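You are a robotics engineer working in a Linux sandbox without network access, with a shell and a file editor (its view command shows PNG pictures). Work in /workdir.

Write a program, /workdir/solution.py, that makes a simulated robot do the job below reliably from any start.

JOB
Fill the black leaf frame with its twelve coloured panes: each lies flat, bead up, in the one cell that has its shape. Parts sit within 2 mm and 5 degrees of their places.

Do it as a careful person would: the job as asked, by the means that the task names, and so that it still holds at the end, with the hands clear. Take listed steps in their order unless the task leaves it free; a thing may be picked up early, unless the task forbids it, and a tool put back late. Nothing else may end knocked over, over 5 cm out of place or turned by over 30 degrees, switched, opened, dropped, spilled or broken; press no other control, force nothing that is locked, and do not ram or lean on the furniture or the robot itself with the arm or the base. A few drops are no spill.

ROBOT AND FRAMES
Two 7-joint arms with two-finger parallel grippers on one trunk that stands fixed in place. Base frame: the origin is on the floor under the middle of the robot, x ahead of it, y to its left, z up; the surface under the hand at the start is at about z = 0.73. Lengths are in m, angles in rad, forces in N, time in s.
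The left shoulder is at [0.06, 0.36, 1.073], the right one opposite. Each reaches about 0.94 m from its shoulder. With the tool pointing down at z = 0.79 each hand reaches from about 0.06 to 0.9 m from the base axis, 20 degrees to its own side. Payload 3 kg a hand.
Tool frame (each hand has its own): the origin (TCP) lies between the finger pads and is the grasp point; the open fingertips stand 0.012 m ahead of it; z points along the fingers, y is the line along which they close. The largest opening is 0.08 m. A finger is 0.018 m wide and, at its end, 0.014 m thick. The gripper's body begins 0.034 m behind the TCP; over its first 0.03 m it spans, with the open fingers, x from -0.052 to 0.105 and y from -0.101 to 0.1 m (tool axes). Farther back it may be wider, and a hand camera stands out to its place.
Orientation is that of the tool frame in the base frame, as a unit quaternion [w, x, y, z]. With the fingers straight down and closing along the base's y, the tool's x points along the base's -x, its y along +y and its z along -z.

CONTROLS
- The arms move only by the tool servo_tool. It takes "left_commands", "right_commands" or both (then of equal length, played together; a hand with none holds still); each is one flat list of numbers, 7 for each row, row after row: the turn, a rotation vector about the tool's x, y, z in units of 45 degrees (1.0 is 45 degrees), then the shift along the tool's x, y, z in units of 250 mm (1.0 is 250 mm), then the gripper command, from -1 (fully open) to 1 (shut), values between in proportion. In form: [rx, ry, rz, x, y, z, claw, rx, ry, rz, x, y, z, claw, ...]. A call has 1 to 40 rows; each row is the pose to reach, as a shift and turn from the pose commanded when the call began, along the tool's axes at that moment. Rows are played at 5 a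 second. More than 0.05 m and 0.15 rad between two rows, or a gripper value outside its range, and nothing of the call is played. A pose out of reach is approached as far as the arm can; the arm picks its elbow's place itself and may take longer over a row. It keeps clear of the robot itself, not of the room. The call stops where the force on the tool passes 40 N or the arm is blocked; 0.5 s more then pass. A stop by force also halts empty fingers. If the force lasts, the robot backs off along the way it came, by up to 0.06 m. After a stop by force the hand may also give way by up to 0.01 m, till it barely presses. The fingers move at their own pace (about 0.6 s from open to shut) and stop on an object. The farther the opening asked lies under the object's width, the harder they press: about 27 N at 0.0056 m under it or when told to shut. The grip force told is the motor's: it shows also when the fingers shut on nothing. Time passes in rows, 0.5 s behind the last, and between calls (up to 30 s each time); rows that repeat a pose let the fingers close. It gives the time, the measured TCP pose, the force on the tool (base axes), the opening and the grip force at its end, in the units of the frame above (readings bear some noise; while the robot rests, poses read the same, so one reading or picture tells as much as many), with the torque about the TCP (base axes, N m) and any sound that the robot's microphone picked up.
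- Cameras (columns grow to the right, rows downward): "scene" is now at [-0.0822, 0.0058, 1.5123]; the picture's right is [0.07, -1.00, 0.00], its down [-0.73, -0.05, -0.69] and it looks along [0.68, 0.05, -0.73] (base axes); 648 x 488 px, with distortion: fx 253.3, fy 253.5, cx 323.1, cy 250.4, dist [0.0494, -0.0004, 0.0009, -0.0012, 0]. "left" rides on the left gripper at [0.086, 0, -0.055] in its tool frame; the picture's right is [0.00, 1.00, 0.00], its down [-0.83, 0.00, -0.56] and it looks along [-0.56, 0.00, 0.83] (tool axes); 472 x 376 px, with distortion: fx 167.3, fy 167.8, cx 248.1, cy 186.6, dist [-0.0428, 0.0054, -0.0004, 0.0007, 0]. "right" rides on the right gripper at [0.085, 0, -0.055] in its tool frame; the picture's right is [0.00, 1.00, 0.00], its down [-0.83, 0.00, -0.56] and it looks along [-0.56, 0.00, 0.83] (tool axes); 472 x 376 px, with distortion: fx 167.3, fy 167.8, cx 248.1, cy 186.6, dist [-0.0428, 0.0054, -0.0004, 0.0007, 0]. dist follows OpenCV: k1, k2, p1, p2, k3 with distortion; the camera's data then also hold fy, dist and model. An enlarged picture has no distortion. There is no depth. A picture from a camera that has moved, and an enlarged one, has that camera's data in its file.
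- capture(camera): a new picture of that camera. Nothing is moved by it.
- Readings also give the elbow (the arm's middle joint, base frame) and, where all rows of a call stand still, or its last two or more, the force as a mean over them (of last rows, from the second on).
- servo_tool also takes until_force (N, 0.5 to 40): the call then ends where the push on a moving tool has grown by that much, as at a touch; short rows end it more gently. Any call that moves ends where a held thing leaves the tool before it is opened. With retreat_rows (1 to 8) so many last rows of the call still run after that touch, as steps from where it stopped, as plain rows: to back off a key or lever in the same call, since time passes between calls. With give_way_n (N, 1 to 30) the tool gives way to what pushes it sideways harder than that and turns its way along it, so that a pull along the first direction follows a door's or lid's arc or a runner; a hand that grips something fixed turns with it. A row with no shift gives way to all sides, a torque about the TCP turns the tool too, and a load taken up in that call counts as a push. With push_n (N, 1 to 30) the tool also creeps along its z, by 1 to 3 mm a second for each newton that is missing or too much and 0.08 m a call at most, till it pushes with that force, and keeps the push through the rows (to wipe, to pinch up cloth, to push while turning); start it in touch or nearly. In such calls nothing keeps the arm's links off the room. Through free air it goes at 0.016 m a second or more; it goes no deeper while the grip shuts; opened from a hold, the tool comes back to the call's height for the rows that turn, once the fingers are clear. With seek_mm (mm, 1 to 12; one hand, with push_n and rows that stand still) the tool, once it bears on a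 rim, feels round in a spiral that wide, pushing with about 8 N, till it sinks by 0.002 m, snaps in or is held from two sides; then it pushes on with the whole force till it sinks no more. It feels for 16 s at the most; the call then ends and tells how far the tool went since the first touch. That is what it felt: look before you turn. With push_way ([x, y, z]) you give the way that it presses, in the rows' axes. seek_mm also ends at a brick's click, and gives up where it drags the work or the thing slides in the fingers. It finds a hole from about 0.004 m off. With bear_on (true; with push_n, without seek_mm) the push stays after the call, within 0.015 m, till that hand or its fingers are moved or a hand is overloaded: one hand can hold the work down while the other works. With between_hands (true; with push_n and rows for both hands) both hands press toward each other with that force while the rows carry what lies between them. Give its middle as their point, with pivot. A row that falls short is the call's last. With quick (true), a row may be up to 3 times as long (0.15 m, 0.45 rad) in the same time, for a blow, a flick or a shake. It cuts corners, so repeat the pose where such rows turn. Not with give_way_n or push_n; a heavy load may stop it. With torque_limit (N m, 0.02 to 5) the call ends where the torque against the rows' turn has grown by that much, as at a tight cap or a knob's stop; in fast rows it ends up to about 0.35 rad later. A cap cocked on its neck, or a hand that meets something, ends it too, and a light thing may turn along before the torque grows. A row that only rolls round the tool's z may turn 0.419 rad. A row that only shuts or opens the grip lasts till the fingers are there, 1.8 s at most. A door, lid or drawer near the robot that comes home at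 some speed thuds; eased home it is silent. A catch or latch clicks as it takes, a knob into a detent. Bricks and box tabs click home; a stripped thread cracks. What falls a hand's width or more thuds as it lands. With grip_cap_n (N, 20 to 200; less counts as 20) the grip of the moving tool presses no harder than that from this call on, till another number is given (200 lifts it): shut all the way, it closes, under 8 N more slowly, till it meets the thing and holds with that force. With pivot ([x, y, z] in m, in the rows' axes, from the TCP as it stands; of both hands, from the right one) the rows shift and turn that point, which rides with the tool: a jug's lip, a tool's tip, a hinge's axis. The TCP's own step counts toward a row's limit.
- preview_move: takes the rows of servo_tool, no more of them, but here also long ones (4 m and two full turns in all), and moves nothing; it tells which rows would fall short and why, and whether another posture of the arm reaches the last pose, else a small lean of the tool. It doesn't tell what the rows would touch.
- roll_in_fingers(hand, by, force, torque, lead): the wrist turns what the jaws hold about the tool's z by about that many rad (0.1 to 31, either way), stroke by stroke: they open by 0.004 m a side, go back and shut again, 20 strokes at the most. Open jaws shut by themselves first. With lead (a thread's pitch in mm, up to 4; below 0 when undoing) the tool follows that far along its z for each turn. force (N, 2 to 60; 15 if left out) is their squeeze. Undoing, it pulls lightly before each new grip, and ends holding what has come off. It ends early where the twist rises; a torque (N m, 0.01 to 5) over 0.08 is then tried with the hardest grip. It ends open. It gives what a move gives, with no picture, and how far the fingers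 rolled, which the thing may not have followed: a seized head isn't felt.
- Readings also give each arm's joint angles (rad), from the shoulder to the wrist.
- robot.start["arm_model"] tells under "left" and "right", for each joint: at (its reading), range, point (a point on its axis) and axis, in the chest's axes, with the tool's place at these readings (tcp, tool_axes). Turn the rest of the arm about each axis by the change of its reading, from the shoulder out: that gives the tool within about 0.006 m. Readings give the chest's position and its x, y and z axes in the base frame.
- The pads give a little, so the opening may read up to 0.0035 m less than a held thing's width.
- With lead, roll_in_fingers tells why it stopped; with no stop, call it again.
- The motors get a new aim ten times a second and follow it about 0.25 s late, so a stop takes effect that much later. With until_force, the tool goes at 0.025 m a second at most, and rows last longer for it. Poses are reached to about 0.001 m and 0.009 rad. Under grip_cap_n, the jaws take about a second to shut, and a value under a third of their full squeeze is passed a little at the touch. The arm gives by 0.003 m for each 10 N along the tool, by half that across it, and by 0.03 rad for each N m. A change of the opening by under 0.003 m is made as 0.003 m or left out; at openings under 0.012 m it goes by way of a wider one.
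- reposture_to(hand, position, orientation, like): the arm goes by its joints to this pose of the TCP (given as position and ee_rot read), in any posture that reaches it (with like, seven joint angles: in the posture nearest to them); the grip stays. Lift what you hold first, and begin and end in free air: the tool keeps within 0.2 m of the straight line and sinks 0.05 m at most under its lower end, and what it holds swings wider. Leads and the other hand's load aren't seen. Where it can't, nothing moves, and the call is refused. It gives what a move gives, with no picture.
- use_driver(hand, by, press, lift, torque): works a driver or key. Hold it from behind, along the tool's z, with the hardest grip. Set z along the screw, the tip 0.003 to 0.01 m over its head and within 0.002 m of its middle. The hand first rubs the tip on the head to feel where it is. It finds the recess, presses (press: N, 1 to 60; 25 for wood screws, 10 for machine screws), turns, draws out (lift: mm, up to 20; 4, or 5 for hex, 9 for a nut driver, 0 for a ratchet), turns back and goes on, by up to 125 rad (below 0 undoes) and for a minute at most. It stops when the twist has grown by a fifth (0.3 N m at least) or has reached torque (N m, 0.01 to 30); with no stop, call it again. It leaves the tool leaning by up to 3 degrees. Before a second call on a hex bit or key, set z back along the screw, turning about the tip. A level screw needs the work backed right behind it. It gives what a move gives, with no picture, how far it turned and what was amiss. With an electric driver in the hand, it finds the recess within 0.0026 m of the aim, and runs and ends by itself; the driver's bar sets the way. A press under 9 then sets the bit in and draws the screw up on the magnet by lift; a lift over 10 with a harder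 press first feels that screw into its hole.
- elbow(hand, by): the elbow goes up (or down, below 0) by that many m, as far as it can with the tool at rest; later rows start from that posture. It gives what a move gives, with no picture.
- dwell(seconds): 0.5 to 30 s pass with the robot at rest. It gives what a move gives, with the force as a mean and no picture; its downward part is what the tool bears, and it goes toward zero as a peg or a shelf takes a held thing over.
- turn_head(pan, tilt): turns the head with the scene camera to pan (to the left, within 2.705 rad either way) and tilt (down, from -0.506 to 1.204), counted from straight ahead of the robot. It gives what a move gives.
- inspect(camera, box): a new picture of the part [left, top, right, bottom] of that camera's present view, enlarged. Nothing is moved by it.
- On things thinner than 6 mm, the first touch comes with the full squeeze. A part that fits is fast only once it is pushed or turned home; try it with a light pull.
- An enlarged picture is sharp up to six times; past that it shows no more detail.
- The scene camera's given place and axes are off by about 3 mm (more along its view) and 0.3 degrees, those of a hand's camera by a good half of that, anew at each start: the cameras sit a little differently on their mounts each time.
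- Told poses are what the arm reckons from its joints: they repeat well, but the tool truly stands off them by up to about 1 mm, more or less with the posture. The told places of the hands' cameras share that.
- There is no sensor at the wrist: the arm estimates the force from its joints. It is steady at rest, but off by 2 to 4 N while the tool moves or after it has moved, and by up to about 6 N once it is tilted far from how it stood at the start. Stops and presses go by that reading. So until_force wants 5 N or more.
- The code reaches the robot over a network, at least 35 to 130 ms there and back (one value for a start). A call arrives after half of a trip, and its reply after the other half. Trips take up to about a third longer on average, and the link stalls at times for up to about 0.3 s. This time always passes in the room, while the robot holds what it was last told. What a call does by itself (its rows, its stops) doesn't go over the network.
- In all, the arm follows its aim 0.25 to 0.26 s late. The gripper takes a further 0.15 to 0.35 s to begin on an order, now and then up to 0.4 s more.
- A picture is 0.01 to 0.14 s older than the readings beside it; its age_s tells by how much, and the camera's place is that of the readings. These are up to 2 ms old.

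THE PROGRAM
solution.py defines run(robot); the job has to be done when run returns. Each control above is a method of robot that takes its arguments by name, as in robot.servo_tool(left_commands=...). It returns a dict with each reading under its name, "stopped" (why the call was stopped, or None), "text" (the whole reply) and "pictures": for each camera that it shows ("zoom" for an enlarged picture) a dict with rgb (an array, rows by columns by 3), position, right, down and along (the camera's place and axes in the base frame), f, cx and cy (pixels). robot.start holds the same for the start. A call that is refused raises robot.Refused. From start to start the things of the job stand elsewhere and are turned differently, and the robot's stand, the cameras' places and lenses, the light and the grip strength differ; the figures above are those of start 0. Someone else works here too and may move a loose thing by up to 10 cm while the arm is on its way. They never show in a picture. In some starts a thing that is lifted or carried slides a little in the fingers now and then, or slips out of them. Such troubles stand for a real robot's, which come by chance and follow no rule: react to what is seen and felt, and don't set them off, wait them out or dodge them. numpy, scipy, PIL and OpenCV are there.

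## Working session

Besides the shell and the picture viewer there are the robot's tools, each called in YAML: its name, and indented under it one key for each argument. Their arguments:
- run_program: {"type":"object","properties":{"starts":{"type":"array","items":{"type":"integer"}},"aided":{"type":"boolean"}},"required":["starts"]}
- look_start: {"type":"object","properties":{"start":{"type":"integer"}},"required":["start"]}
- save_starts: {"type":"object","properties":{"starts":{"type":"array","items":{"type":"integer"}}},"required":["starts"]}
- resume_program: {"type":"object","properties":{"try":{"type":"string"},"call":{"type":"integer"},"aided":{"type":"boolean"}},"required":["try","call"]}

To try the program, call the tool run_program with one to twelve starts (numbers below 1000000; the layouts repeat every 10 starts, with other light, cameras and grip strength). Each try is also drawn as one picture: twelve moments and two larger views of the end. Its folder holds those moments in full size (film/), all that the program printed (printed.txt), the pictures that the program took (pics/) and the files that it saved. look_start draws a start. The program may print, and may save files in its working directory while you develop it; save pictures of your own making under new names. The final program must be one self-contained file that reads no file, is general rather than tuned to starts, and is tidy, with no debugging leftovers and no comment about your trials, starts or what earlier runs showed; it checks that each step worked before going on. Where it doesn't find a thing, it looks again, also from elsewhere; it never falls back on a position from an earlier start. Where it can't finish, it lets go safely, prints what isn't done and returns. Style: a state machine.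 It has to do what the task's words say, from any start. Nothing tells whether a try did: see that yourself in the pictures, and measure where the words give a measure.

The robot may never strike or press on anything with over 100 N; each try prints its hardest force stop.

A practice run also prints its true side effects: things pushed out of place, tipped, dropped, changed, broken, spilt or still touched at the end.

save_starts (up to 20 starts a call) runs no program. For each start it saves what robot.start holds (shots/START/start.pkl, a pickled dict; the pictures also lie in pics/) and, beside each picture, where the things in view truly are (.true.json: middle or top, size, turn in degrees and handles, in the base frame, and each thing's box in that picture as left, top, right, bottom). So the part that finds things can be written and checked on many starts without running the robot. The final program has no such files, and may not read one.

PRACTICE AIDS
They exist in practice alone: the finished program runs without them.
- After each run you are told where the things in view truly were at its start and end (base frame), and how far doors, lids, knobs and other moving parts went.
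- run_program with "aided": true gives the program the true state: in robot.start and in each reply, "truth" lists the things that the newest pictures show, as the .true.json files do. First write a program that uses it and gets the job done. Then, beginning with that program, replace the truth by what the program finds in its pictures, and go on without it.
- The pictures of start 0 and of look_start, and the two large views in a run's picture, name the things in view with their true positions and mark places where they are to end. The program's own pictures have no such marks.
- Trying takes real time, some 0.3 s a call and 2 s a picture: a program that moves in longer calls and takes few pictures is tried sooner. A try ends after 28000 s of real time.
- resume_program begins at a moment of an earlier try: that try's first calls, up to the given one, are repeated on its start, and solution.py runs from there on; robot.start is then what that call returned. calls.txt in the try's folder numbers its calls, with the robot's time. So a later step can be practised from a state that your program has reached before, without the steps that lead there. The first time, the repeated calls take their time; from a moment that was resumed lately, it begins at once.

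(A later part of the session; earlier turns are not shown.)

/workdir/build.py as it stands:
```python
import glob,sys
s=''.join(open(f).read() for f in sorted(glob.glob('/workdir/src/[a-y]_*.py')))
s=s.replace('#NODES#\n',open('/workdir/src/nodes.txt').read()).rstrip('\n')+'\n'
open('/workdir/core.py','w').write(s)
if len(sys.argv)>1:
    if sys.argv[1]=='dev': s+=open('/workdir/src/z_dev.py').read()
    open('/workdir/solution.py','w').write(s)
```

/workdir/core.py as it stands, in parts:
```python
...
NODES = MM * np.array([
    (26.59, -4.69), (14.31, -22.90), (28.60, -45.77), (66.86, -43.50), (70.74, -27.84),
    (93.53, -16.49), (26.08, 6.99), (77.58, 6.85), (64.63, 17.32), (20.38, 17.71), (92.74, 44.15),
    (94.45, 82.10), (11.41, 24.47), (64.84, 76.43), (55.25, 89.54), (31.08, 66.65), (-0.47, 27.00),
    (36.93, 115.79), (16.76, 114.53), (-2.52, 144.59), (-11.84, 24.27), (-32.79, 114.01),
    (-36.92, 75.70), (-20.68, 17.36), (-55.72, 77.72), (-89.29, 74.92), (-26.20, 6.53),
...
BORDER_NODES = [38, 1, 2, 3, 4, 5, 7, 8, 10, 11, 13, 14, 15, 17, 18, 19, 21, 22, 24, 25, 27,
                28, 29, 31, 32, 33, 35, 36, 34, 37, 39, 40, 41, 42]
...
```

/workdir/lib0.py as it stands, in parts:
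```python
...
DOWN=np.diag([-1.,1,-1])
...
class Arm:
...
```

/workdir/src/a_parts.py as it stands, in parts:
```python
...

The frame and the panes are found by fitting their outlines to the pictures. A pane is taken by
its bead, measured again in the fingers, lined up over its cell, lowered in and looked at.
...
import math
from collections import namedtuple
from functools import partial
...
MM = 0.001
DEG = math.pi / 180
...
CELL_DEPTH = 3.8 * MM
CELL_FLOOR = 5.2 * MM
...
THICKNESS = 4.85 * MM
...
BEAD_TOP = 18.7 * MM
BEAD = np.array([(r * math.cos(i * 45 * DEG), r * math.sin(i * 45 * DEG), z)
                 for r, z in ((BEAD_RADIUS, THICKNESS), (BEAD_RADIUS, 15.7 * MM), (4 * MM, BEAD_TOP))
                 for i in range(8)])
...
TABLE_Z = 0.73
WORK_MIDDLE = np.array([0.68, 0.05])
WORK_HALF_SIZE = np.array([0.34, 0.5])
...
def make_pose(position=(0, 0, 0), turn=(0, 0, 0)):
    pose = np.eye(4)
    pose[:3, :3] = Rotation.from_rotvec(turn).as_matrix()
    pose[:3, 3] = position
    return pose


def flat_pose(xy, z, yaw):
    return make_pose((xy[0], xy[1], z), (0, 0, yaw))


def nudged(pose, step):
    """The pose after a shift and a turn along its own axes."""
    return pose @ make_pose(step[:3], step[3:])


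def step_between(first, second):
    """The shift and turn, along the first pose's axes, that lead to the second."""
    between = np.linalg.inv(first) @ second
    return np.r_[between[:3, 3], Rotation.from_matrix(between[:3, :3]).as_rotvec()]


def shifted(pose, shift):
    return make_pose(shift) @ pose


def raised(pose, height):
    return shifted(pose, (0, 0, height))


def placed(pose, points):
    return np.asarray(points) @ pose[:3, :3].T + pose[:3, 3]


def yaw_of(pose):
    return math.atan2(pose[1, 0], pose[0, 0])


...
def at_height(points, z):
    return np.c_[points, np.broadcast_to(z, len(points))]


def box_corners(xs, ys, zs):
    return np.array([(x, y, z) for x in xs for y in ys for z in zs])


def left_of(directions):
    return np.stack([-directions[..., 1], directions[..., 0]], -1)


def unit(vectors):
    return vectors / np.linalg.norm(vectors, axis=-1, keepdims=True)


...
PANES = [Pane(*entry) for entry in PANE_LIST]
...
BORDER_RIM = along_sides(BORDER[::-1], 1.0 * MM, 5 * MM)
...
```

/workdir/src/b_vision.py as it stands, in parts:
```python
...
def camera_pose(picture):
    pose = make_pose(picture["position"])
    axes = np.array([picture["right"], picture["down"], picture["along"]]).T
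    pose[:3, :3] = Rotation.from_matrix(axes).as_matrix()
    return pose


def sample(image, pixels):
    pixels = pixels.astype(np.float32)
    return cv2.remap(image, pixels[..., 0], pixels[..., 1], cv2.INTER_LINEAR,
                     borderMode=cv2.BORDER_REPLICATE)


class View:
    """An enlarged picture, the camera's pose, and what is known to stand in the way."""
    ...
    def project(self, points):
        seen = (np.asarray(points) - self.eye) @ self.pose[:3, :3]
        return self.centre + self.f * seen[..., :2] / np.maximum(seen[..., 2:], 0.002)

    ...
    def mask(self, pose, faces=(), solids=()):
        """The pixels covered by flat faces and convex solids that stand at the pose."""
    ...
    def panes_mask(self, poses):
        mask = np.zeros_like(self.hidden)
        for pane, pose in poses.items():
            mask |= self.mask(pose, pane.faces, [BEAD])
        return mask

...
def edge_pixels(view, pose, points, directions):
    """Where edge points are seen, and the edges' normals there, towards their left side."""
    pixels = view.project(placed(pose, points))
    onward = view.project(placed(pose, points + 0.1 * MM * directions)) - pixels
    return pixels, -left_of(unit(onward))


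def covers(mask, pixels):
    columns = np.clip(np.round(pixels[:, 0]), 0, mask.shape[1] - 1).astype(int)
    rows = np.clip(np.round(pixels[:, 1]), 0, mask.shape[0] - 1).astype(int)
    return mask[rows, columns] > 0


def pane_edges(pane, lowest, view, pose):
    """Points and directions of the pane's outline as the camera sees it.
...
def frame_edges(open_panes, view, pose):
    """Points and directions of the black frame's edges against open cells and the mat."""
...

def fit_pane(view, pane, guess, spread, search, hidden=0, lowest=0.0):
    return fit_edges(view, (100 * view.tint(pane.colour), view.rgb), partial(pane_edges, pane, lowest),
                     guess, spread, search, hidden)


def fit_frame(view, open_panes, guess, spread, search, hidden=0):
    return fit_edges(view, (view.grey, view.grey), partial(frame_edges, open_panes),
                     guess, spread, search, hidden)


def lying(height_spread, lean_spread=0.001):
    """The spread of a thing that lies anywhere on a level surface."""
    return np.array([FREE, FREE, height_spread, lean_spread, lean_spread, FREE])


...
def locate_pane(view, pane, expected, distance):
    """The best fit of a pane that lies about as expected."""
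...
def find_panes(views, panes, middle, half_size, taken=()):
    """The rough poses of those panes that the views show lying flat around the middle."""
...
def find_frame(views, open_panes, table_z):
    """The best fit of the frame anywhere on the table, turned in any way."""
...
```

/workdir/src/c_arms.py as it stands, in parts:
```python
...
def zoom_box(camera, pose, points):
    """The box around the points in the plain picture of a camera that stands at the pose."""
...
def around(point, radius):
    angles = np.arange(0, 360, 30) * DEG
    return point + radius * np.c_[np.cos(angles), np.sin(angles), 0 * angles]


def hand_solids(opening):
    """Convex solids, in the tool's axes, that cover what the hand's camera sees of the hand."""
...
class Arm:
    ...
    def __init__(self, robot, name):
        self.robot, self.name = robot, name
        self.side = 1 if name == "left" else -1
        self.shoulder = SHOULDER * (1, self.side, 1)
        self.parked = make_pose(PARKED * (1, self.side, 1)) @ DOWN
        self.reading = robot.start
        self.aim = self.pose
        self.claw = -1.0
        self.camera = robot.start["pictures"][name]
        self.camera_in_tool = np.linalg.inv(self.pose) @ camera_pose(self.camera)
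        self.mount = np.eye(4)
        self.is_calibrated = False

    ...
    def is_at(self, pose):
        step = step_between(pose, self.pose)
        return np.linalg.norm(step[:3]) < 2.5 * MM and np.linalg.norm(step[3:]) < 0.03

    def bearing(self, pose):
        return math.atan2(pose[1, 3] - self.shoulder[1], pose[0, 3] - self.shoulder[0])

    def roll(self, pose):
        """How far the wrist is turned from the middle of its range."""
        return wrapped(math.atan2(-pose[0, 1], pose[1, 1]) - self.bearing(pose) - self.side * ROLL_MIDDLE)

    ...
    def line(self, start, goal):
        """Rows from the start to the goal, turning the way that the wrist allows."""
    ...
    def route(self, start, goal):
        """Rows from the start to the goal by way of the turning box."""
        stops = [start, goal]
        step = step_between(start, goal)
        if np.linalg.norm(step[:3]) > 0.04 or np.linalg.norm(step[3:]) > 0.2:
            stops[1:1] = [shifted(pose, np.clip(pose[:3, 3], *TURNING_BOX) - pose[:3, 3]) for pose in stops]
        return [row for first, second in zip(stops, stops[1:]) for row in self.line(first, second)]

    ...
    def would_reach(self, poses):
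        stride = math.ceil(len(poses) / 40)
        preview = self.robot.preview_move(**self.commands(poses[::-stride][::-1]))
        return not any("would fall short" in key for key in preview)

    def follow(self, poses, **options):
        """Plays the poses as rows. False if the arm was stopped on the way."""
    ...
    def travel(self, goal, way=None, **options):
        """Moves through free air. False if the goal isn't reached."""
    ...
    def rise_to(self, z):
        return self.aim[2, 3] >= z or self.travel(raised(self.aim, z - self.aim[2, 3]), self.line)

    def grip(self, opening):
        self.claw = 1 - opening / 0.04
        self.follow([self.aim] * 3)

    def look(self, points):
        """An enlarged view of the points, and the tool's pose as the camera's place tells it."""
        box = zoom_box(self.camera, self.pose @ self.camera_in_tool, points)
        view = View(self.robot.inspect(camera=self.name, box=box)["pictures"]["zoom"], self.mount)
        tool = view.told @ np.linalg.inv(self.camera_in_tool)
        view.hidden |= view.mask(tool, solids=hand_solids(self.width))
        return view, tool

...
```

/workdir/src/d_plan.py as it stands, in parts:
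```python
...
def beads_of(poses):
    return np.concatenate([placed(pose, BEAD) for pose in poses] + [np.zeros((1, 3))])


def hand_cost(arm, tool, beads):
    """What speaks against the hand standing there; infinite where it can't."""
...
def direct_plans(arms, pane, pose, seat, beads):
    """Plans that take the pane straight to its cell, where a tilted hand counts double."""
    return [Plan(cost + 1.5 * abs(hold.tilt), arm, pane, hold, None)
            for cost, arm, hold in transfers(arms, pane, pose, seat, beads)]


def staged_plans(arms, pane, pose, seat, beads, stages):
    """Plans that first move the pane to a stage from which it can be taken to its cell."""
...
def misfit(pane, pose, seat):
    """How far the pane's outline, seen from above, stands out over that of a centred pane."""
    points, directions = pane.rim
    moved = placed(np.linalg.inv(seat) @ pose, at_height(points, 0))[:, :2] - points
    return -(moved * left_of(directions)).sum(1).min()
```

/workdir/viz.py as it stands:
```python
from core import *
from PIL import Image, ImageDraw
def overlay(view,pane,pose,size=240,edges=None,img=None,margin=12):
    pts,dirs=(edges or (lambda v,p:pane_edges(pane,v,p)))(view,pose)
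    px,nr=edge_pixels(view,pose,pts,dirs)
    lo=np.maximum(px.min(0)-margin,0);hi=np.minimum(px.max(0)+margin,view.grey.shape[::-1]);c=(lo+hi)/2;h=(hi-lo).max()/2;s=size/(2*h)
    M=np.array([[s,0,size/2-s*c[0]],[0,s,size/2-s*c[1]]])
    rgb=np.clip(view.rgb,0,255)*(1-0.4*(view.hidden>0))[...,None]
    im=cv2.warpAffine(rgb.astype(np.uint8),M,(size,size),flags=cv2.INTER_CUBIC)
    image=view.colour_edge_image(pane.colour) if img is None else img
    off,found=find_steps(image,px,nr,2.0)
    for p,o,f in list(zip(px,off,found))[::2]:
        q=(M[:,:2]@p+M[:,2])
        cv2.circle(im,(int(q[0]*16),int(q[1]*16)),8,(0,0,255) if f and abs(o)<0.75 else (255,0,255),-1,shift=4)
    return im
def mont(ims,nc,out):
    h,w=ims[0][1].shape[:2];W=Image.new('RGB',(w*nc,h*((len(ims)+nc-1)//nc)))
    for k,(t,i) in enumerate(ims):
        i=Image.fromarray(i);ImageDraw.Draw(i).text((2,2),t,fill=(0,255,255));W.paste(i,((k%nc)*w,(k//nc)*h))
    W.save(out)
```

```bash
cd /workdir && cat > src/e_job.py <<'EOF'
# --------------------------------------------------------------------------------- the job
GOOD_SHARE = 0.6
MOST_TRIES = 10
MOST_SURVEYS = 5
LINE_UP_HEIGHT = CELL_DEPTH + 2.5 * MM
ENTRY_HEIGHT = 1.6 * MM
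TOUCH_FORCE = 10
IN_FINGERS = np.array([2 * MM, 2 * MM, 2 * MM, 0.05, 0.05, 0.02])
IN_CELL = np.array([1 * MM, 1 * MM, 1.5 * MM, 0.05, 0.05, 0.03])


class Job:
    """The state machine. Each state is a method that returns the next one."""

    def __init__(self, robot):
        self.robot = robot
        self.arms = [Arm(robot, "left"), Arm(robot, "right")]
        self.arm = None             # the arm over the table; the other one is parked
        self.frame = None
        self.scene_error = None     # what the scene camera's places lack, once known
        self.loose = {}             # poses of the panes that aren't in yet, where known
        self.seated = set()
        self.vacated = []           # places on the table where panes have lain
        self.plan = None
        self.grip = None            # the held pane's pose in the tool's axes
        self.tries = Counter()
        self.surveys = 0

    def run(self):
        state = self.survey
        while state:
            state = state()

    # ---- what is known
    @property
    def pane(self):
        return self.plan.pane

    @property
    def table_z(self):
        return self.frame[2, 3] - CELL_FLOOR

    def seat_of(self, pane):
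        return self.frame @ pane.seat

    def open_panes(self):
        return [pane for pane in PANES if pane not in self.seated]

    def others(self, pane):
        """The poses of all panes but this one."""
        poses = {**self.loose, **{other: self.seat_of(other) for other in self.seated}}
        return {other: pose for other, pose in poses.items() if other is not pane}

    def stages(self, pane):
        """Poses for the pane on places that are known to be level and free."""
        border = placed(self.frame, at_height(BORDER_RIM[0], 0))[:, :2]
        outlines = [placed(pose, at_height(other.rim[0], 0))[:, :2] for other, pose in self.others(pane).items()]
        taken = np.concatenate([border, *outlines])
        free = [xy for xy in self.vacated if np.linalg.norm(taken - xy, axis=1).min() > pane.radius + 15 * MM]
        free.sort(key=lambda xy: math.hypot(xy[0], 2 * xy[1]))
        return [flat_pose(xy, self.table_z, yaw * DEG) for xy in free[:3] for yaw in range(0, 360, 30)]

    # ---- looking
    def scene_views(self):
        camera = self.robot.start["pictures"]["scene"]
        (near, right), (far, left) = WORK_MIDDLE - WORK_HALF_SIZE, WORK_MIDDLE + WORK_HALF_SIZE
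        boxes = [zoom_box(camera, camera_pose(camera), box_corners((near, far), strip, [TABLE_Z]))
                 for strip in ((right, WORK_MIDDLE[1] + 0.07), (WORK_MIDDLE[1] - 0.07, left))]
        views = [View(self.robot.inspect(camera="scene", box=box)["pictures"]["zoom"]) for box in boxes]
        for view in views:
            view.pose = shifted(view.pose, (0, 0, 0) if self.scene_error is None else self.scene_error)
        return views

    def fit_frame_in(self, view, search, held=None):
        poses = {**self.others(None), **(held or {})}
        return fit_frame(view, self.open_panes(), self.frame, lying(3 * MM, 0.004), search, view.panes_mask(poses))

    def measure_frame(self, view, held=None):
        fit = self.fit_frame_in(view, 2.5 * MM, held)
        if fit.share > GOOD_SHARE:
            self.frame = fit.pose
        return fit.share > GOOD_SHARE

    def measure_grip(self, view, tool):
        fit = fit_pane(view, self.pane, tool @ self.grip, IN_FINGERS, 2.5 * MM)
        if fit.share > GOOD_SHARE:
            self.grip = np.linalg.inv(tool) @ fit.pose
        return fit.share > GOOD_SHARE

    def is_seated(self, view, pane):
        seat = self.seat_of(pane)
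        beads = view.mask(np.eye(4), solids=[placed(pose, BEAD) for pose in self.others(pane).values()])
        fit = fit_pane(view, pane, seat, IN_CELL, 2 * MM, beads, CELL_DEPTH - 0.5 * MM)
        top = at_height(pane.outline, THICKNESS)
        rays = placed(np.linalg.inv(seat) @ fit.pose, top) - placed(np.linalg.inv(seat), view.eye)
        eye = placed(np.linalg.inv(seat), view.eye)
        seen_at = eye + rays * (THICKNESS - eye[2]) / rays[:, 2:]
        self.note("seated", fit.share, fit.count, np.linalg.norm(seen_at - top, axis=1).max() / MM)
        return fit.share > 0.5 and np.linalg.norm(seen_at - top, axis=1).max() < 2.2 * MM

    def note(self, *values):
        pass

    # ---- moving
    def clear_height(self):
        return self.table_z + HOVER + BEAD_TOP

    def park(self):
        for arm in self.arms:
            arm.rise_to(TABLE_Z + 0.06)
            if not arm.is_at(arm.parked):
                arm.travel(arm.parked, arm.route if arm is self.arm else arm.line)
        self.arm = None

    def use(self, arm):
        if arm is not self.arm:
            self.park()
            self.arm = arm
        arm.claw = 1 - OPENING / 0.04

    def carrying_pose(self, pose):
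        """The tool's pose with the held pane at carrying height over this pose of it."""
        lowest = placed(pose, self.pane.corners)[:, 2].min()
        return raised(pose, self.table_z + CARRY_HEIGHT - lowest) @ np.linalg.inv(self.grip)

    def goal(self, plan):
        return self.seat_of(plan.pane) if plan.stage is None else plan.stage

    def is_playable(self, plan):
        arm, start, end = plan.arm, self.loose[plan.pane] @ plan.hold.pose, self.goal(plan) @ plan.hold.pose
        over_start, over_end = raised(start, HOVER), raised(end, HOVER)
        return arm.would_reach(arm.route(arm.aim, over_start) + [start, over_start]
                               + arm.route(over_start, over_end) + [end])

    # ---- states
    def survey(self):
        """Finds the frame and the loose panes with the scene camera."""
        self.surveys += 1
        self.park()
        views = self.scene_views()
        fit = find_frame(views, self.open_panes(), TABLE_Z)
        if fit.share > GOOD_SHARE:
            self.frame = fit.pose
        if self.frame is None:
            return self.survey if self.surveys < MOST_SURVEYS else self.finish
        seated = [placed(self.seat_of(pane), pane.centre) for pane in self.seated]
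        self.loose = find_panes(views, self.open_panes(), (*WORK_MIDDLE, TABLE_Z), WORK_HALF_SIZE, seated)
        return self.choose

    def choose(self):
        """Picks the pane that is easiest to take next, and the arm and the hold for it."""
        panes = [pane for pane in self.loose if self.tries[pane] < MOST_TRIES]
        cases = [(self.arms, pane, self.loose[pane], self.seat_of(pane), beads_of(self.others(pane).values()))
                 for pane in panes]
        plans = [plan for case in cases for plan in direct_plans(*case)]
        if min((plan.cost for plan in plans), default=math.inf) > 1.0:
            plans += [plan for case in cases for plan in staged_plans(*case, self.stages(case[1]))]
        plans.sort(key=lambda plan: plan.cost + (0 if plan.arm is self.arm else 0.5)
                   + 0.5 * math.dist(self.loose[plan.pane][:2, 3], plan.arm.aim[:2, 3]))
        self.plan = next(filter(self.is_playable, plans[:40]), None)
        if self.plan:
            self.use(self.plan.arm)
            return self.approach if self.arm.is_calibrated else self.calibrate
        is_missing = any(pane not in self.loose for pane in self.open_panes())
        return self.survey if is_missing and self.surveys < MOST_SURVEYS else self.review

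    def calibrate(self):
        """Looks at the frame from several sides to learn how the hand's camera is mounted."""
        arm, sightings = self.arm, []
        spot = self.frame[:3, 3] + (0, 0, 70 * MM)
        middle = arm.bearing(self.frame) + arm.side * ROLL_MIDDLE
        for turn, tilt in ((115, 0), (0, 0), (0, 30), (-115, 0)):
            heading = middle + arm.side * turn * DEG
            arm.travel(make_pose(spot, (0, 0, heading)) @ make_pose(turn=(0, tilt * DEG, 0)) @ DOWN)
            view, _ = arm.look(around(self.frame[:3, 3], 0.075))
            fit = max((self.fit_frame_in(view, search) for search in (6 * MM, 14 * MM)), key=lambda fit: fit.share)
            self.note("calibrate", fit.share, fit.count, fit.pose[:3, 3] / MM)
            if fit.share > GOOD_SHARE:
                sightings.append((view, fit))
        if len(sightings) < 3:
            return self.survey if self.surveys < MOST_SURVEYS else self.finish
        rough, self.frame = self.frame, arm.calibrate(sightings)
        if self.scene_error is None:
            self.scene_error = np.r_[self.frame[:2, 3] - rough[:2, 3], 0]
            self.loose = {pane: shifted(pose, self.scene_error) for pane, pose in self.loose.items()}
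        return self.choose

    def approach(self):
        """Goes over the pane and looks at it from there."""
        arm, pane, expected = self.arm, self.pane, self.loose[self.pane]
        self.tries[pane] += 1
        if not (arm.rise_to(self.clear_height()) and arm.travel(raised(expected @ self.plan.hold.pose, HOVER))):
            return self.choose
        view, _ = arm.look(around(placed(expected, pane.centre), pane.radius + 12 * MM))
        fit = locate_pane(view, pane, expected, 20 * MM)
        self.note("look", fit.share, fit.count, step_between(expected, fit.pose) / MM)
        if fit.share < GOOD_SHARE:
            return self.search
        self.loose[pane] = fit.pose
        beads = beads_of(self.others(pane).values())
        before, now = (hand_cost(arm, pose @ self.plan.hold.pose, beads) for pose in (expected, fit.pose))
        return self.grasp if now < before + 0.5 else self.choose

    def search(self):
        """Looks around for a pane that isn't where it was expected."""
        arm, pane = self.arm, self.pane
        spot = np.r_[self.loose.pop(pane)[:2, 3], self.table_z]
        arm.rise_to(self.table_z + 0.11)
        view, _ = arm.look(around(spot, 0.16))
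        seated = [placed(self.seat_of(other), other.centre) for other in self.seated]
        found = find_panes([view], self.open_panes(), spot, 0.15, seated)
        if pane in found:
            self.loose[pane] = found[pane]
            return self.choose
        return self.survey if self.surveys < MOST_SURVEYS else self.choose

    def grasp(self):
        """Takes the pane by its bead and lifts it."""
        arm, pose = self.arm, self.loose[self.pane]
        goal = pose @ self.plan.hold.pose
        rows = arm.line(arm.aim, raised(goal, HOVER - 8 * MM)) + [raised(goal, h * MM) for h in (14, 7, 3, 0, 0)]
        if not arm.follow(rows, until_force=TOUCH_FORCE) or not arm.is_at(goal):
            return self.choose
        arm.grip(0)
        if not arm.holds_bead:
            arm.grip(OPENING)
            return self.choose
        self.grip = np.linalg.inv(arm.pose) @ pose
        if abs(pose[2, 3] - self.table_z) < 1 * MM:
            self.vacated.append(pose[:2, 3])
        arm.travel(self.carrying_pose(pose), arm.line)
        return self.carry if arm.holds_bead else self.recover

    def carry(self):
        """Brings the pane over its cell or over the stage."""
        arrived = self.arm.travel(self.carrying_pose(self.goal(self.plan)))
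        if not self.arm.holds_bead:
            return self.recover
        if self.plan.stage is not None:
            return self.set_down
        return self.align if arrived else self.put_back

    def put_back(self):
        """Gives up this hold: the pane goes back to where it was taken from."""
        self.plan = self.plan._replace(stage=self.loose[self.pane])
        return self.carry

    def set_down(self):
        """Lays the pane on the stage."""
        arm, stage = self.arm, self.plan.stage
        self.measure_grip(*arm.look(placed(arm.pose @ self.grip, around(self.pane.centre, self.pane.radius))))
        goal = stage @ np.linalg.inv(self.grip)
        rows = arm.line(arm.aim, raised(goal, 20 * MM)) + [raised(goal, h * MM) for h in (12, 6, 3, 0, 0)]
        arm.follow(rows, until_force=TOUCH_FORCE)
        if not arm.holds_bead:
            return self.recover
        self.loose[self.pane] = arm.pose @ self.grip
        self.let_go()
        return self.choose

    def let_go(self):
        self.arm.grip(OPENING)
        self.grip = None
        self.arm.travel(raised(self.arm.aim, HOVER), self.arm.line)

    def recover(self):
        """The pane has slipped out of the fingers: it lies somewhere under the hand."""
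        dropped = self.arm.pose @ self.grip
        self.loose[self.pane] = flat_pose(dropped[:2, 3], self.table_z, yaw_of(dropped))
        self.let_go()
        return self.search

    def align(self):
        """Lines the pane up just over its cell, by pictures that show both."""
        arm, pane = self.arm, self.pane
        self.loose.pop(None, None)
        for attempt in range(8):
            points = around(pane.centre, pane.radius + 8 * MM)
            view, tool = arm.look(np.r_[placed(arm.pose @ self.grip, points), placed(self.seat_of(pane), points)])
            if not self.measure_grip(view, tool) or not self.measure_frame(view, {pane: tool @ self.grip}):
                return self.put_back
            seat = self.seat_of(pane)
            error = misfit(pane, tool @ self.grip, seat)
            self.note("align", error / MM, step_between(seat, tool @ self.grip) / MM)
            if attempt > 0 and error < (0.35 + 0.04 * attempt) * MM:
                break
            arm.aim = nudged(arm.aim, 0.4 * step_between(arm.aim, tool))
            goal = raised(seat, LINE_UP_HEIGHT) @ np.linalg.inv(self.grip)
            swing = raised(seat, LINE_UP_HEIGHT + 12 * MM) @ make_pose(turn=(0, 0, 0.05)) @ np.linalg.inv(self.grip)
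            arm.follow(arm.line(arm.aim, swing) + [swing, raised(goal, 6 * MM), raised(goal, 3 * MM), goal, goal])
            if not arm.holds_bead:
                return self.recover
        return self.insert

    def insert(self):
        """Lowers the pane into its cell; if it bears on a lead, it is lifted and lined up anew."""
        arm = self.arm
        start, way = arm.aim, LINE_UP_HEIGHT - ENTRY_HEIGHT
        arm.follow([raised(start, -part * way) for part in (0.5, 1, 1, 1)])
        lag = arm.pose[2, 3] - arm.aim[2, 3]
        self.note("insert", lag / MM, arm.reading[arm.name + "_force"])
        if not arm.holds_bead:
            return self.recover
        if lag > 1.1 * MM:
            self.tries[self.pane] += 1
            arm.travel(raised(start, 10 * MM), arm.line)
            return self.align if self.tries[self.pane] < MOST_TRIES else self.put_back
        arm.follow([raised(arm.aim, -ENTRY_HEIGHT)] * 2)
        self.note("floor", (arm.pose[2, 3] - arm.aim[2, 3]) / MM, arm.reading[arm.name + "_force"])
        self.let_go()
        return self.check

    def check(self):
        """Looks whether the pane lies in its cell."""
        pane = self.pane
        view, _ = self.arm.look(placed(self.seat_of(pane), around(pane.centre, pane.radius + 8 * MM)))
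        self.loose[pane] = self.seat_of(pane)
        if self.is_seated(view, pane):
            del self.loose[pane]
            self.seated.add(pane)
        return self.choose

    def review(self):
        """Looks over the whole frame once more."""
        return self.finish

    def finish(self):
        """Moves the hands clear and tells what isn't done."""
        self.park()
        for pane in self.open_panes():
            print(f"Not done: the {pane.name} isn't in its cell.")


def run(robot):
    Job(robot).run()
EOF
sed -i 's/from collections import namedtuple/from collections import Counter, namedtuple/' src/a_parts.py
cat > src/z_dev.py <<'EOF'


# ======== development only
import pickle, traceback, time
LOG = []
OUT = []
_job = None
def _say(*v):
    def f(x):
        if isinstance(x, (float, np.floating)): return f"{x:.2f}"
        if isinstance(x, (np.ndarray, list)): return "[" + " ".join(f"{y:.2f}" for y in x) + "]"
        return str(x)
    OUT.append(" ".join(map(f, v)))
_init = View.__init__
def _view_init(self, picture, mount=np.eye(4)):
    _init(self, picture, mount)
    j = _job
    pic = {k: v for k, v in picture.items() if k != "rgb"}
    pic["png"] = cv2.imencode(".png", picture["rgb"])[1]
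    ix = PANES.index
    self.index = len(LOG)
    LOG.append(dict(pic=pic, mount=mount, state=j.state, pane=ix(j.plan.pane) if j.plan else None, frame=j.frame, grip=j.grip,
                    loose={ix(p): q for p, q in j.loose.items()}, seated=[ix(p) for p in j.seated],
                    arm=j.arm and j.arm.name, width=j.arm and j.arm.width, cit=j.arm and j.arm.camera_in_tool,
                    aim=j.arm and j.arm.aim, truth=TRUTH[0]))
    _say("   pic", self.index)
View.__init__ = _view_init
TRUTH = [None]
class _Robot:
    def __init__(s, r): s.r = r; s.start = r.start; s.Refused = r.Refused; s.n = 0; s.t = 0
    def __getattr__(s, k):
        def call(**kw):
            s.n += 1
            o = getattr(s.r, k)(**kw)
            s.t = o.get("time", s.t)
            if "truth" in o: TRUTH[0] = o["truth"]
            if o.get("stopped"): _say("   STOPPED call", s.n, o["stopped"])
            if k == "preview_move" and any("short" in q for q in o): _say("   preview short", o["text"][:200])
            return o
        return call
def _wrap(name):
    fn = globals()[name]
    def w(view, *a, **k):
        r = fn(view, *a, **k)
        if _job.state in ("align", "set_down", "check"): _say("     ", name, r.share, r.count, np.sqrt(np.diag(r.covariance)) / MM)
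        return r
    globals()[name] = w
_wrap("fit_frame"); _wrap("fit_pane")
def run(robot):
    global _job
    r = _Robot(robot)
    j = _job = Job(r)
    j.note = lambda *v: _say("  ", *v)
    state = j.survey
    count = Counter()
    try:
        while state:
            j.state = state.__name__; count[j.state] += 1
            p = j.plan
            _say(j.state, "call", r.n, "t", r.t, *(("pane", PANES.index(p.pane), p.arm.name, "h", round(p.hold.heading / DEG), "tilt", round(p.hold.tilt / DEG), "cost", p.cost, "" if p.stage is None else p.stage[:2, 3]) if p and j.state == "approach" else ()))
            state = state()
    except Exception:
        OUT.append(traceback.format_exc()); print(traceback.format_exc()[-600:])
    open("log.txt", "w").write("\n".join(OUT) + "\n")
    pickle.dump(LOG, open("log.pkl", "wb"))
    print({k: v for k, v in count.items() if k in ("survey", "approach", "search", "recover", "insert", "check", "put_back", "set_down")})
EOF
python build.py dev && python -c "import solution"
```

```text
(no output)
```

run_program:
  starts: [0]
  aided: true

```text
start 0: the program ran to its end; ended at 1213 s after 872 calls; force stops 1, the hardest at 40 N; side effects: none; picture: runs/008_start0/film.png
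truly, at the start (base frame, m): leaf pane middle [0.533, -0.236, 0.739], turned -11.0 degrees; leaf pane middle [0.715, 0.188, 0.739], turned -173.0 degrees; leaf pane middle [0.701, -0.254, 0.739], turned 141.0 degrees; leaf pane middle [0.872, 0.282, 0.739], turned 135.0 degrees; leaf pane middle [0.841, -0.162, 0.739], turned -102.0 degrees; leaf pane middle [0.682, 0.254, 0.739], turned 85.0 degrees; leaf pane middle [0.695, -0.175, 0.739], turned 38.0 degrees; leaf pane middle [0.845, 0.191, 0.739], turned 32.0 degrees; leaf pane middle [0.528, 0.147, 0.739], turned 112.0 degrees; leaf pane middle [0.484, -0.074, 0.739], turned -82.0 degrees; leaf pane middle [0.599, 0.175, 0.739], turned 68.0 degrees; leaf pane middle [0.795, -0.256, 0.74], turned 71.0 degrees; leaf frame middle [0.71, 0.009, 0.736], turned -90.0 degrees; large silicone mat middle [0.71, 0.01, 0.731], turned -90.0 degrees; letter s block middle [0.675, 0.385, 0.742], turned -65.0 degrees; letter n block middle [0.61, 0.445, 0.742], turned -165.0 degrees
truly, at the end (base frame, m): leaf pane middle [0.647, 0.014, 0.745], turned -93.0 degrees; leaf pane middle [0.734, 0.191, 0.741], turned -170.0 degrees; leaf pane middle [0.715, 0.002, 0.745], turned -93.0 degrees; leaf pane middle [0.502, -0.065, 0.739], turned 151.0 degrees; leaf pane middle [0.755, 0.042, 0.745], turned -93.0 degrees; leaf pane middle [0.685, 0.25, 0.739], turned 85.0 degrees; leaf pane middle [0.727, 0.11, 0.745], turned -93.0 degrees; leaf pane middle [0.851, 0.197, 0.74], turned 35.0 degrees; leaf pane middle [0.519, 0.119, 0.739], turned 152.0 degrees; leaf pane middle [0.63, 0.121, 0.741], turned -131.0 degrees; leaf pane middle [0.665, 0.058, 0.749], turned -119.0 degrees; leaf pane middle [0.792, -0.257, 0.74],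 turned 67.0 degrees; brass lock middle [0.6, 0.535, 0.741], turned -75.0 degrees; letter n block middle [0.61, 0.445, 0.742], turned -165.0 degrees; iron chase middle [0.69, 0.61, 0.742], turned -90.0 degrees; letter s block middle [0.675, 0.385, 0.742], turned -65.0 degrees
Not done: the yellow right lower pane isn't in its cell.
Not done: the red right upper pane isn't in its cell.
Not done: the red left tip pane isn't in its cell.
Not done: the orange left middle pane isn't in its cell.
Not done: the yellow left lower pane isn't in its cell.
Not done: the brown stem pane isn't in its cell.
{'survey': 1, 'approach': 58, 'put_back': 43, 'set_down': 44, 'insert': 16, 'check': 6}
```

```bash
cd /workdir; head -150 runs/008_start0/log.txt | cut -c1-140
```

```text
survey call 0 t 0
   pic 0
   pic 1
choose call 4 t 6.70
calibrate call 5 t 6.70
   pic 2
   calibrate 0.88 1288 [681.92 9.19 736.00]
   pic 3
   calibrate 0.91 1247 [680.15 9.67 736.12]
   pic 4
   calibrate 0.90 1057 [680.29 8.80 737.31]
   pic 5
   calibrate 0.86 1326 [680.74 7.85 736.42]
choose call 13 t 37.50
approach call 14 t 37.50 pane 9 right h 248 tilt 0 cost 0.04 
   pic 6
   look 0.96 210 [1.22 -3.34 0.83 -5.98 2.37 -36.08]
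grasp call 16 t 40.00
carry call 19 t 44.90
align call 20 t 47.20
   pic 7
      fit_pane 0.97 102 [0.05 0.08 0.07 6.93 2.69 2.73]
      fit_frame 0.73 383 [0.04 0.07 0.13 1.98 1.59 1.03]
   align 1.09 [1.27 0.10 29.52 4.23 2.14 -0.38]
   pic 8
      fit_pane 0.66 68 [0.05 0.06 0.09 8.10 2.80 2.57]
      fit_frame 0.85 269 [0.03 0.06 0.10 1.46 1.28 0.80]
   align 2.56 [2.25 1.24 7.49 -71.24 -3.25 -11.95]
   pic 9
      fit_pane 0.38 41 [0.15 0.18 0.29 12.02 5.78 3.69]
put_back call 25 t 51.20
carry call 25 t 51.20
set_down call 26 t 53.60
   pic 10
      fit_pane 0.97 106 [0.04 0.06 0.05 5.38 1.91 1.92]
choose call 30 t 58.50
approach call 31 t 58.50 pane 9 right h 248 tilt 0 cost 0.04 
   pic 11
   look 0.96 214 [2.52 1.29 -0.32 1.32 -2.57 6.66]
grasp call 33 t 59.60
carry call 36 t 64.50
align call 37 t 66.80
   pic 12
      fit_pane 0.96 107 [0.05 0.08 0.07 7.04 2.76 2.80]
      fit_frame 0.73 376 [0.04 0.07 0.13 2.03 1.64 1.04]
   align 1.79 [-2.07 -0.79 28.64 3.57 5.44 -8.19]
   pic 13
      fit_pane 0.87 98 [0.04 0.07 0.06 6.27 2.51 2.68]
      fit_frame 0.85 290 [0.03 0.06 0.10 1.45 1.27 0.80]
   align 1.13 [0.93 0.64 6.98 -14.80 0.55 0.61]
   pic 14
      fit_pane 0.87 98 [0.04 0.08 0.07 6.16 2.78 2.74]
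      fit_frame 0.85 288 [0.03 0.06 0.10 1.47 1.35 0.82]
   align 0.09 [-0.07 -0.02 6.06 15.59 1.07 1.01]
insert call 42 t 70.60
   insert 0.72 [0.50 -1.40 0.90]
   floor 0.12 [1.00 -1.20 1.70]
check call 46 t 75.50
   pic 15
      fit_pane 0.86 191 [0.03 0.09 0.10 2.30 2.24 1.90]
   seated 0.86 191 0.52
choose call 47 t 75.50
approach call 48 t 75.50 pane 10 right h 112 tilt 0 cost 0.08 
   pic 16
   look 0.99 173 [0.52 3.66 0.97 0.61 2.38 -32.46]
grasp call 51 t 78.40
carry call 54 t 84.40
align call 55 t 90.00
   pic 17
      fit_pane 0.98 74 [0.03 0.07 0.07 2.59 2.22 2.91]
      fit_frame 0.96 399 [0.03 0.07 0.09 1.14 0.97 0.67]
   align 0.83 [0.83 -0.01 29.19 -0.69 -3.47 0.99]
   pic 18
      fit_pane 0.84 75 [0.02 0.05 0.04 2.15 1.68 2.85]
      fit_frame 0.95 196 [0.02 0.05 0.06 0.80 0.91 0.63]
   align 0.99 [0.76 -0.54 6.20 5.82 -1.68 -8.86]
   pic 19
      fit_pane 0.83 74 [0.02 0.05 0.03 2.22 1.70 2.84]
      fit_frame 0.95 188 [0.02 0.05 0.06 0.91 1.00 0.75]
   align 0.94 [0.38 -0.87 6.19 -4.22 -1.84 0.42]
   pic 20
      fit_pane 0.87 78 [0.02 0.05 0.03 2.10 1.67 2.83]
      fit_frame 0.94 186 [0.02 0.06 0.06 0.95 1.05 0.80]
   align 0.69 [0.08 -0.68 6.25 -3.92 -0.91 0.85]
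   pic 21
      fit_pane 0.86 73 [0.02 0.05 0.04 2.07 1.67 2.67]
      fit_frame 0.95 192 [0.02 0.05 0.06 0.91 1.03 0.77]
   align 0.21 [0.18 0.11 6.54 -2.27 -0.99 -1.02]
insert call 64 t 97.50
   insert 0.09 [0.00 0.20 -0.40]
   floor 0.49 [0.60 0.80 0.60]
check call 68 t 102.30
   pic 22
      fit_pane 0.87 156 [0.03 0.05 0.07 1.45 1.23 2.32]
   seated 0.87 156 0.76
choose call 69 t 102.30
approach call 70 t 102.30 pane 8 right h 292 tilt 0 cost 0.10 
   pic 23
   look 0.90 168 [2.34 2.29 1.01 -7.86 -3.56 31.84]
grasp call 72 t 104.70
carry call 75 t 109.60
align call 76 t 115.10
   pic 24
      fit_pane 0.98 64 [0.14 0.26 0.15 19.39 16.53 9.83]
      fit_frame 0.79 244 [0.06 0.07 0.09 1.54 1.23 0.60]
   align 1.35 [1.32 0.77 29.45 -13.03 16.58 -11.19]
   pic 25
      fit_pane 0.50 39 [0.09 0.06 0.14 10.59 10.29 7.44]
put_back call 79 t 117.00
carry call 79 t 117.00
set_down call 80 t 122.60
   pic 26
      fit_pane 0.10 7 [0.73 0.52 0.73 42.28 23.30 17.03]
   STOPPED call 82 stopped in row 6 (right hand): the force on the tool changed by as much as was asked; the commanded pose now lies on the 
choose call 84 t 127.30
approach call 85 t 127.30 pane 8 right h 292 tilt 0 cost 0.10 
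   pic 27
   look 0.90 165 [-5.19 9.09 -5.86 3.35 2.67 661.75]
grasp call 87 t 128.40
carry call 90 t 134.20
align call 91 t 138.60
   pic 28
      fit_pane 0.99 53 [0.21 0.24 0.15 16.82 20.53 13.34]
      fit_frame 0.19 60 [0.07 0.18 0.22 3.53 1.97 2.82]
put_back call 92 t 138.60
carry call 92 t 138.60
set_down call 93 t 143.00
   pic 29
      fit_pane 0.99 54 [0.18 0.16 0.10 11.90 16.54 10.81]
choose call 97 t 147.80
approach call 98 t 147.80 pane 8 right h 292 tilt 0 cost 0.08 
   pic 30
   look 0.88 163 [-0.32 1.77 -0.23 7.67 -1.70 3.28]
grasp call 100 t 148.90
carry call 103 t 153.80
align call 104 t 158.20
   pic 31
      fit_pane 0.98 56 [0.19 0.23 0.16 16.90 19.56 12.41]
      fit_frame 0.19 56 [0.07 0.14 0.19 3.43 1.96 1.97]
put_back call 105 t 158.20
carry call 105 t 158.20
set_down call 106 t 162.70
   pic 32
      fit_pane 0.99 58 [0.15 0.15 0.09 11.95 14.81 9.45]
choose call 110 t 167.60
approach call 111 t 167.60 pane 8 right h 292 tilt 0 cost 0.08 
   pic 33
   look 0.89 167 [-0.37 2.39 -0.72 -3.63 -5.95 9.30]
grasp call 113 t 168.70
carry call 116 t 173.50
```

```bash
cd /workdir && cat >> viz.py <<'EOF'
import pickle
_c={}
def load(run):
    if run not in _c: _c[run]=pickle.load(open(f'runs/{run}/log.pkl','rb'))
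    return _c[run]
def getview(l):
    pic=dict(l['pic']);pic['rgb']=cv2.imdecode(pic['png'],1);v=View(pic,l['mount']);tool=None
    if l['arm'] and l['state']!='survey':
        tool=v.told@np.linalg.inv(l['cit']);v.hidden|=v.mask(tool,solids=hand_solids(l['width']))
    return v,tool
def draw(im,px,col,M=None):
    for p in px:
        q=p if M is None else M[:,:2]@p+M[:,2]
        cv2.circle(im,(int(q[0]*16),int(q[1]*16)),6,col,-1,shift=4)
def base(v): return np.ascontiguousarray((np.clip(v.rgb,0,255)*(1-0.3*(v.hidden>0))[...,None]).astype(np.uint8))
EOF
cat > show.py <<'EOF'
import sys
from viz import *
L=load(sys.argv[1]);ims=[]
for i in map(int,sys.argv[2:]):
    l=L[i];v,tool=getview(l);im=base(v)
    if l['grip'] is not None:
        p=PANES[l['pane']];g=tool@l['grip']
        draw(im,edge_pixels(v,g,*pane_edges(p,0,v,g))[0][::2],(0,255,255))
    if l['frame'] is not None:
        op=[p for k,p in enumerate(PANES) if k not in l['seated']]
        draw(im,edge_pixels(v,l['frame'],*frame_edges(op,v,l['frame']))[0][::2],(255,0,255))
    ims.append((f"{i} {l['state']} {l['pane']}",im))
mont(ims,3,'m.png')
EOF
python show.py 008_start0 7 8 9 24 25 28
```

```text
(no output)
```

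View /workdir/m.png

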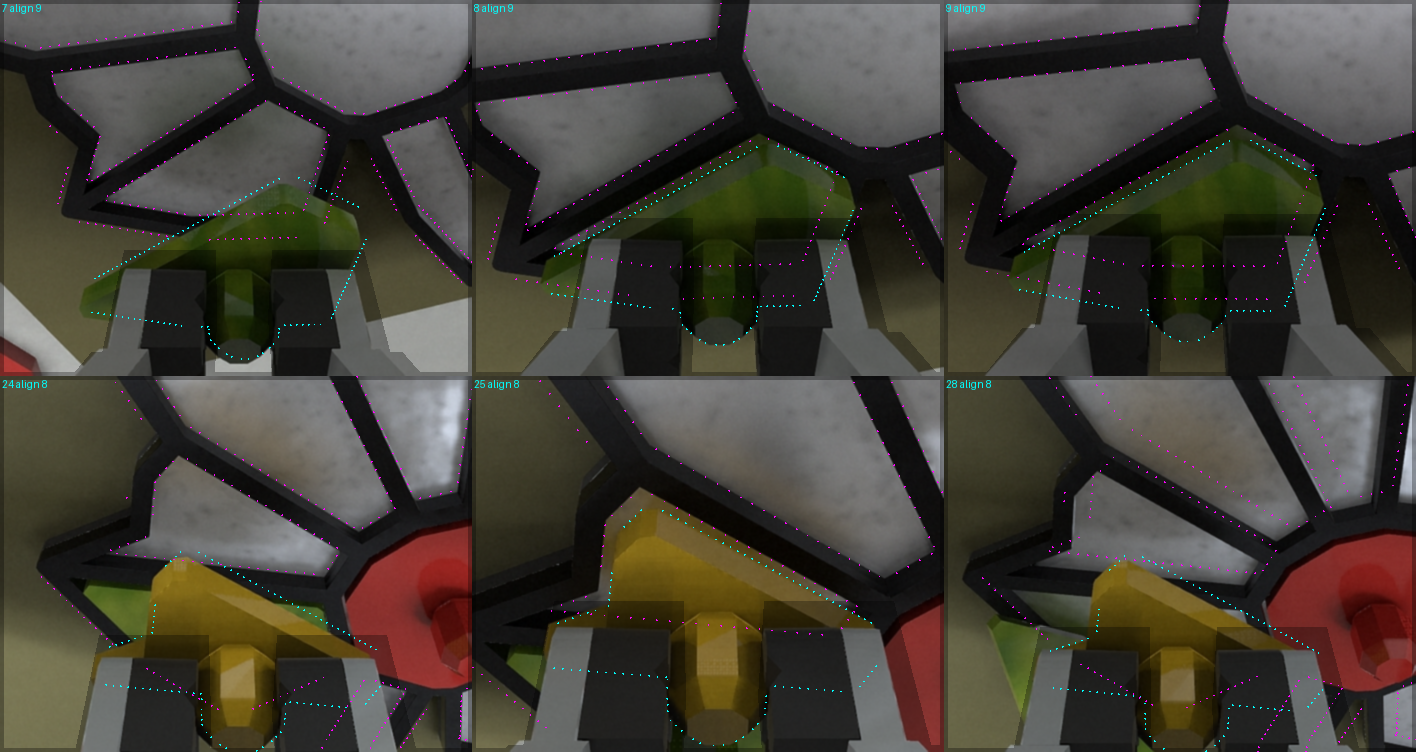

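```bash
cd /workdir && cat > t4.py <<'EOF'
from viz import *
np.set_printoptions(suppress=True,precision=2,linewidth=150)
L=load('008_start0')
for i in (7,8,13,14,18,21,25):
    l=L[i];print(i,l['arm'],l['grip'][:3,3]*1000,l['width'],step_between(np.eye(4),l['mount'])*1000)
for l in L:
    if l['arm']=='left' and l['state']=='align': print('left',l['grip'][:3,3]*1000,step_between(np.eye(4),l['mount'])*1000);break
# border offsets per side, from calibrate views
acc={}
for i,l in enumerate(L[:8]):
    if l['state']!='calibrate':continue
    v,tool=getview(l);f=fit_frame(v,PANES,l['frame'],lying(.003,.004),.008).pose
    eye=placed(np.linalg.inv(f),v.eye)
    poly=NODES[BORDER_NODES]
    for k,(a,b) in enumerate(zip(poly,np.roll(poly,-1,0))):
        d=unit(b-a);n=-left_of(d);ln=np.linalg.norm(b-a)
        if ln<0.014: continue
        fac=(eye[:2]-a)@n/np.linalg.norm(eye-np.r_[a,0])
        if fac>-0.1: continue
        s=np.linspace(.3,.7,12)[:,None,None];o=np.arange(0,7,.1)[None,:,None]*MM
        P=a+s*(b-a)+o*n;P=np.concatenate([P,np.full(P.shape[:2]+(1,),CELL_DEPTH)],2)
        px=v.project(placed(f,P))
        if covers(v.hidden,px.reshape(-1,2)).any(): continue
        pr=sample(v.grey,px).mean(0);g=np.gradient(pr)
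        acc.setdefault(k,[]).append((round(g.argmax()*.1,1),round(fac,2),int(pr[:10].mean()),int(pr[-5:].mean())))
for k in sorted(acc): print(k,BORDER_NODES[k],acc[k])
l=L[4];v,_=getview(l);im=cv2.resize(np.clip(255*(v.rgb/255)**0.6,0,255).astype(np.uint8),None,fx=2,fy=2,interpolation=cv2.INTER_CUBIC);Image.fromarray(im).save('m.png')
EOF
python t4.py
```

```text
7 right [-0.14 -0.03 18.57] 0.0121 [-1.21  0.02 -0.81 -0.79  2.12 -1.6 ]
8 right [-2.39 -1.02 19.05] 0.0121 [-1.21  0.02 -0.81 -0.79  2.12 -1.6 ]
13 right [-1.26 -0.96 18.85] 0.0121 [-1.21  0.02 -0.81 -0.79  2.12 -1.6 ]
14 right [-1.3  -0.9  18.75] 0.0121 [-1.21  0.02 -0.81 -0.79  2.12 -1.6 ]
18 right [-1.08 -0.9  18.79] 0.0121 [-1.21  0.02 -0.81 -0.79  2.12 -1.6 ]
21 right [-1.27 -0.93 18.93] 0.0121 [-1.21  0.02 -0.81 -0.79  2.12 -1.6 ]
25 right [-0.33 -1.17 19.81] 0.0121 [-1.21  0.02 -0.81 -0.79  2.12 -1.6 ]
left [ 0.02 -0.65 18.99] [-0.84  3.05  2.96 -1.1   1.49  2.05]
1 1 [(np.float64(2.2), np.float64(-0.41), 20, 10), (np.float64(2.1), np.float64(-0.19), 28, 34), (np.float64(1.9), np.float64(-0.17), 6, 19)]
2 2 [(np.float64(2.0), np.float64(-0.12), 18, 40), (np.float64(2.0), np.float64(-0.17), 39, 53)]
3 3 [(np.float64(2.0), np.float64(-0.61), 27, 56), (np.float64(2.0), np.float64(-0.57), 8, 31)]
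4 4 [(np.float64(2.1), np.float64(-0.72), 11, 31)]
5 5 [(np.float64(2.0), np.float64(-0.77), 24, 63)]
6 7 [(np.float64(1.9), np.float64(-0.16), 23, 40), (np.float64(2.0), np.float64(-0.23), 36, 53)]
26 35 [(np.float64(1.9), np.float64(-0.33), 27, 56), (np.float64(1.9), np.float64(-0.71), 9, 42)]
27 36 [(np.float64(1.9), np.float64(-0.31), 6, 31)]
29 37 [(np.float64(1.9), np.float64(-0.6), 26, 37)]
30 39 [(np.float64(2.0), np.float64(-0.61), 19, 46), (np.float64(1.9), np.float64(-0.37), 18, 45)]
31 40 [(np.float64(2.0), np.float64(-0.33), 21, 48)]
32 41 [(np.float64(1.9), np.float64(-0.46), 26, 51)]
33 42 [(np.float64(1.9), np.float64(-0.47), 19, 15)]
```

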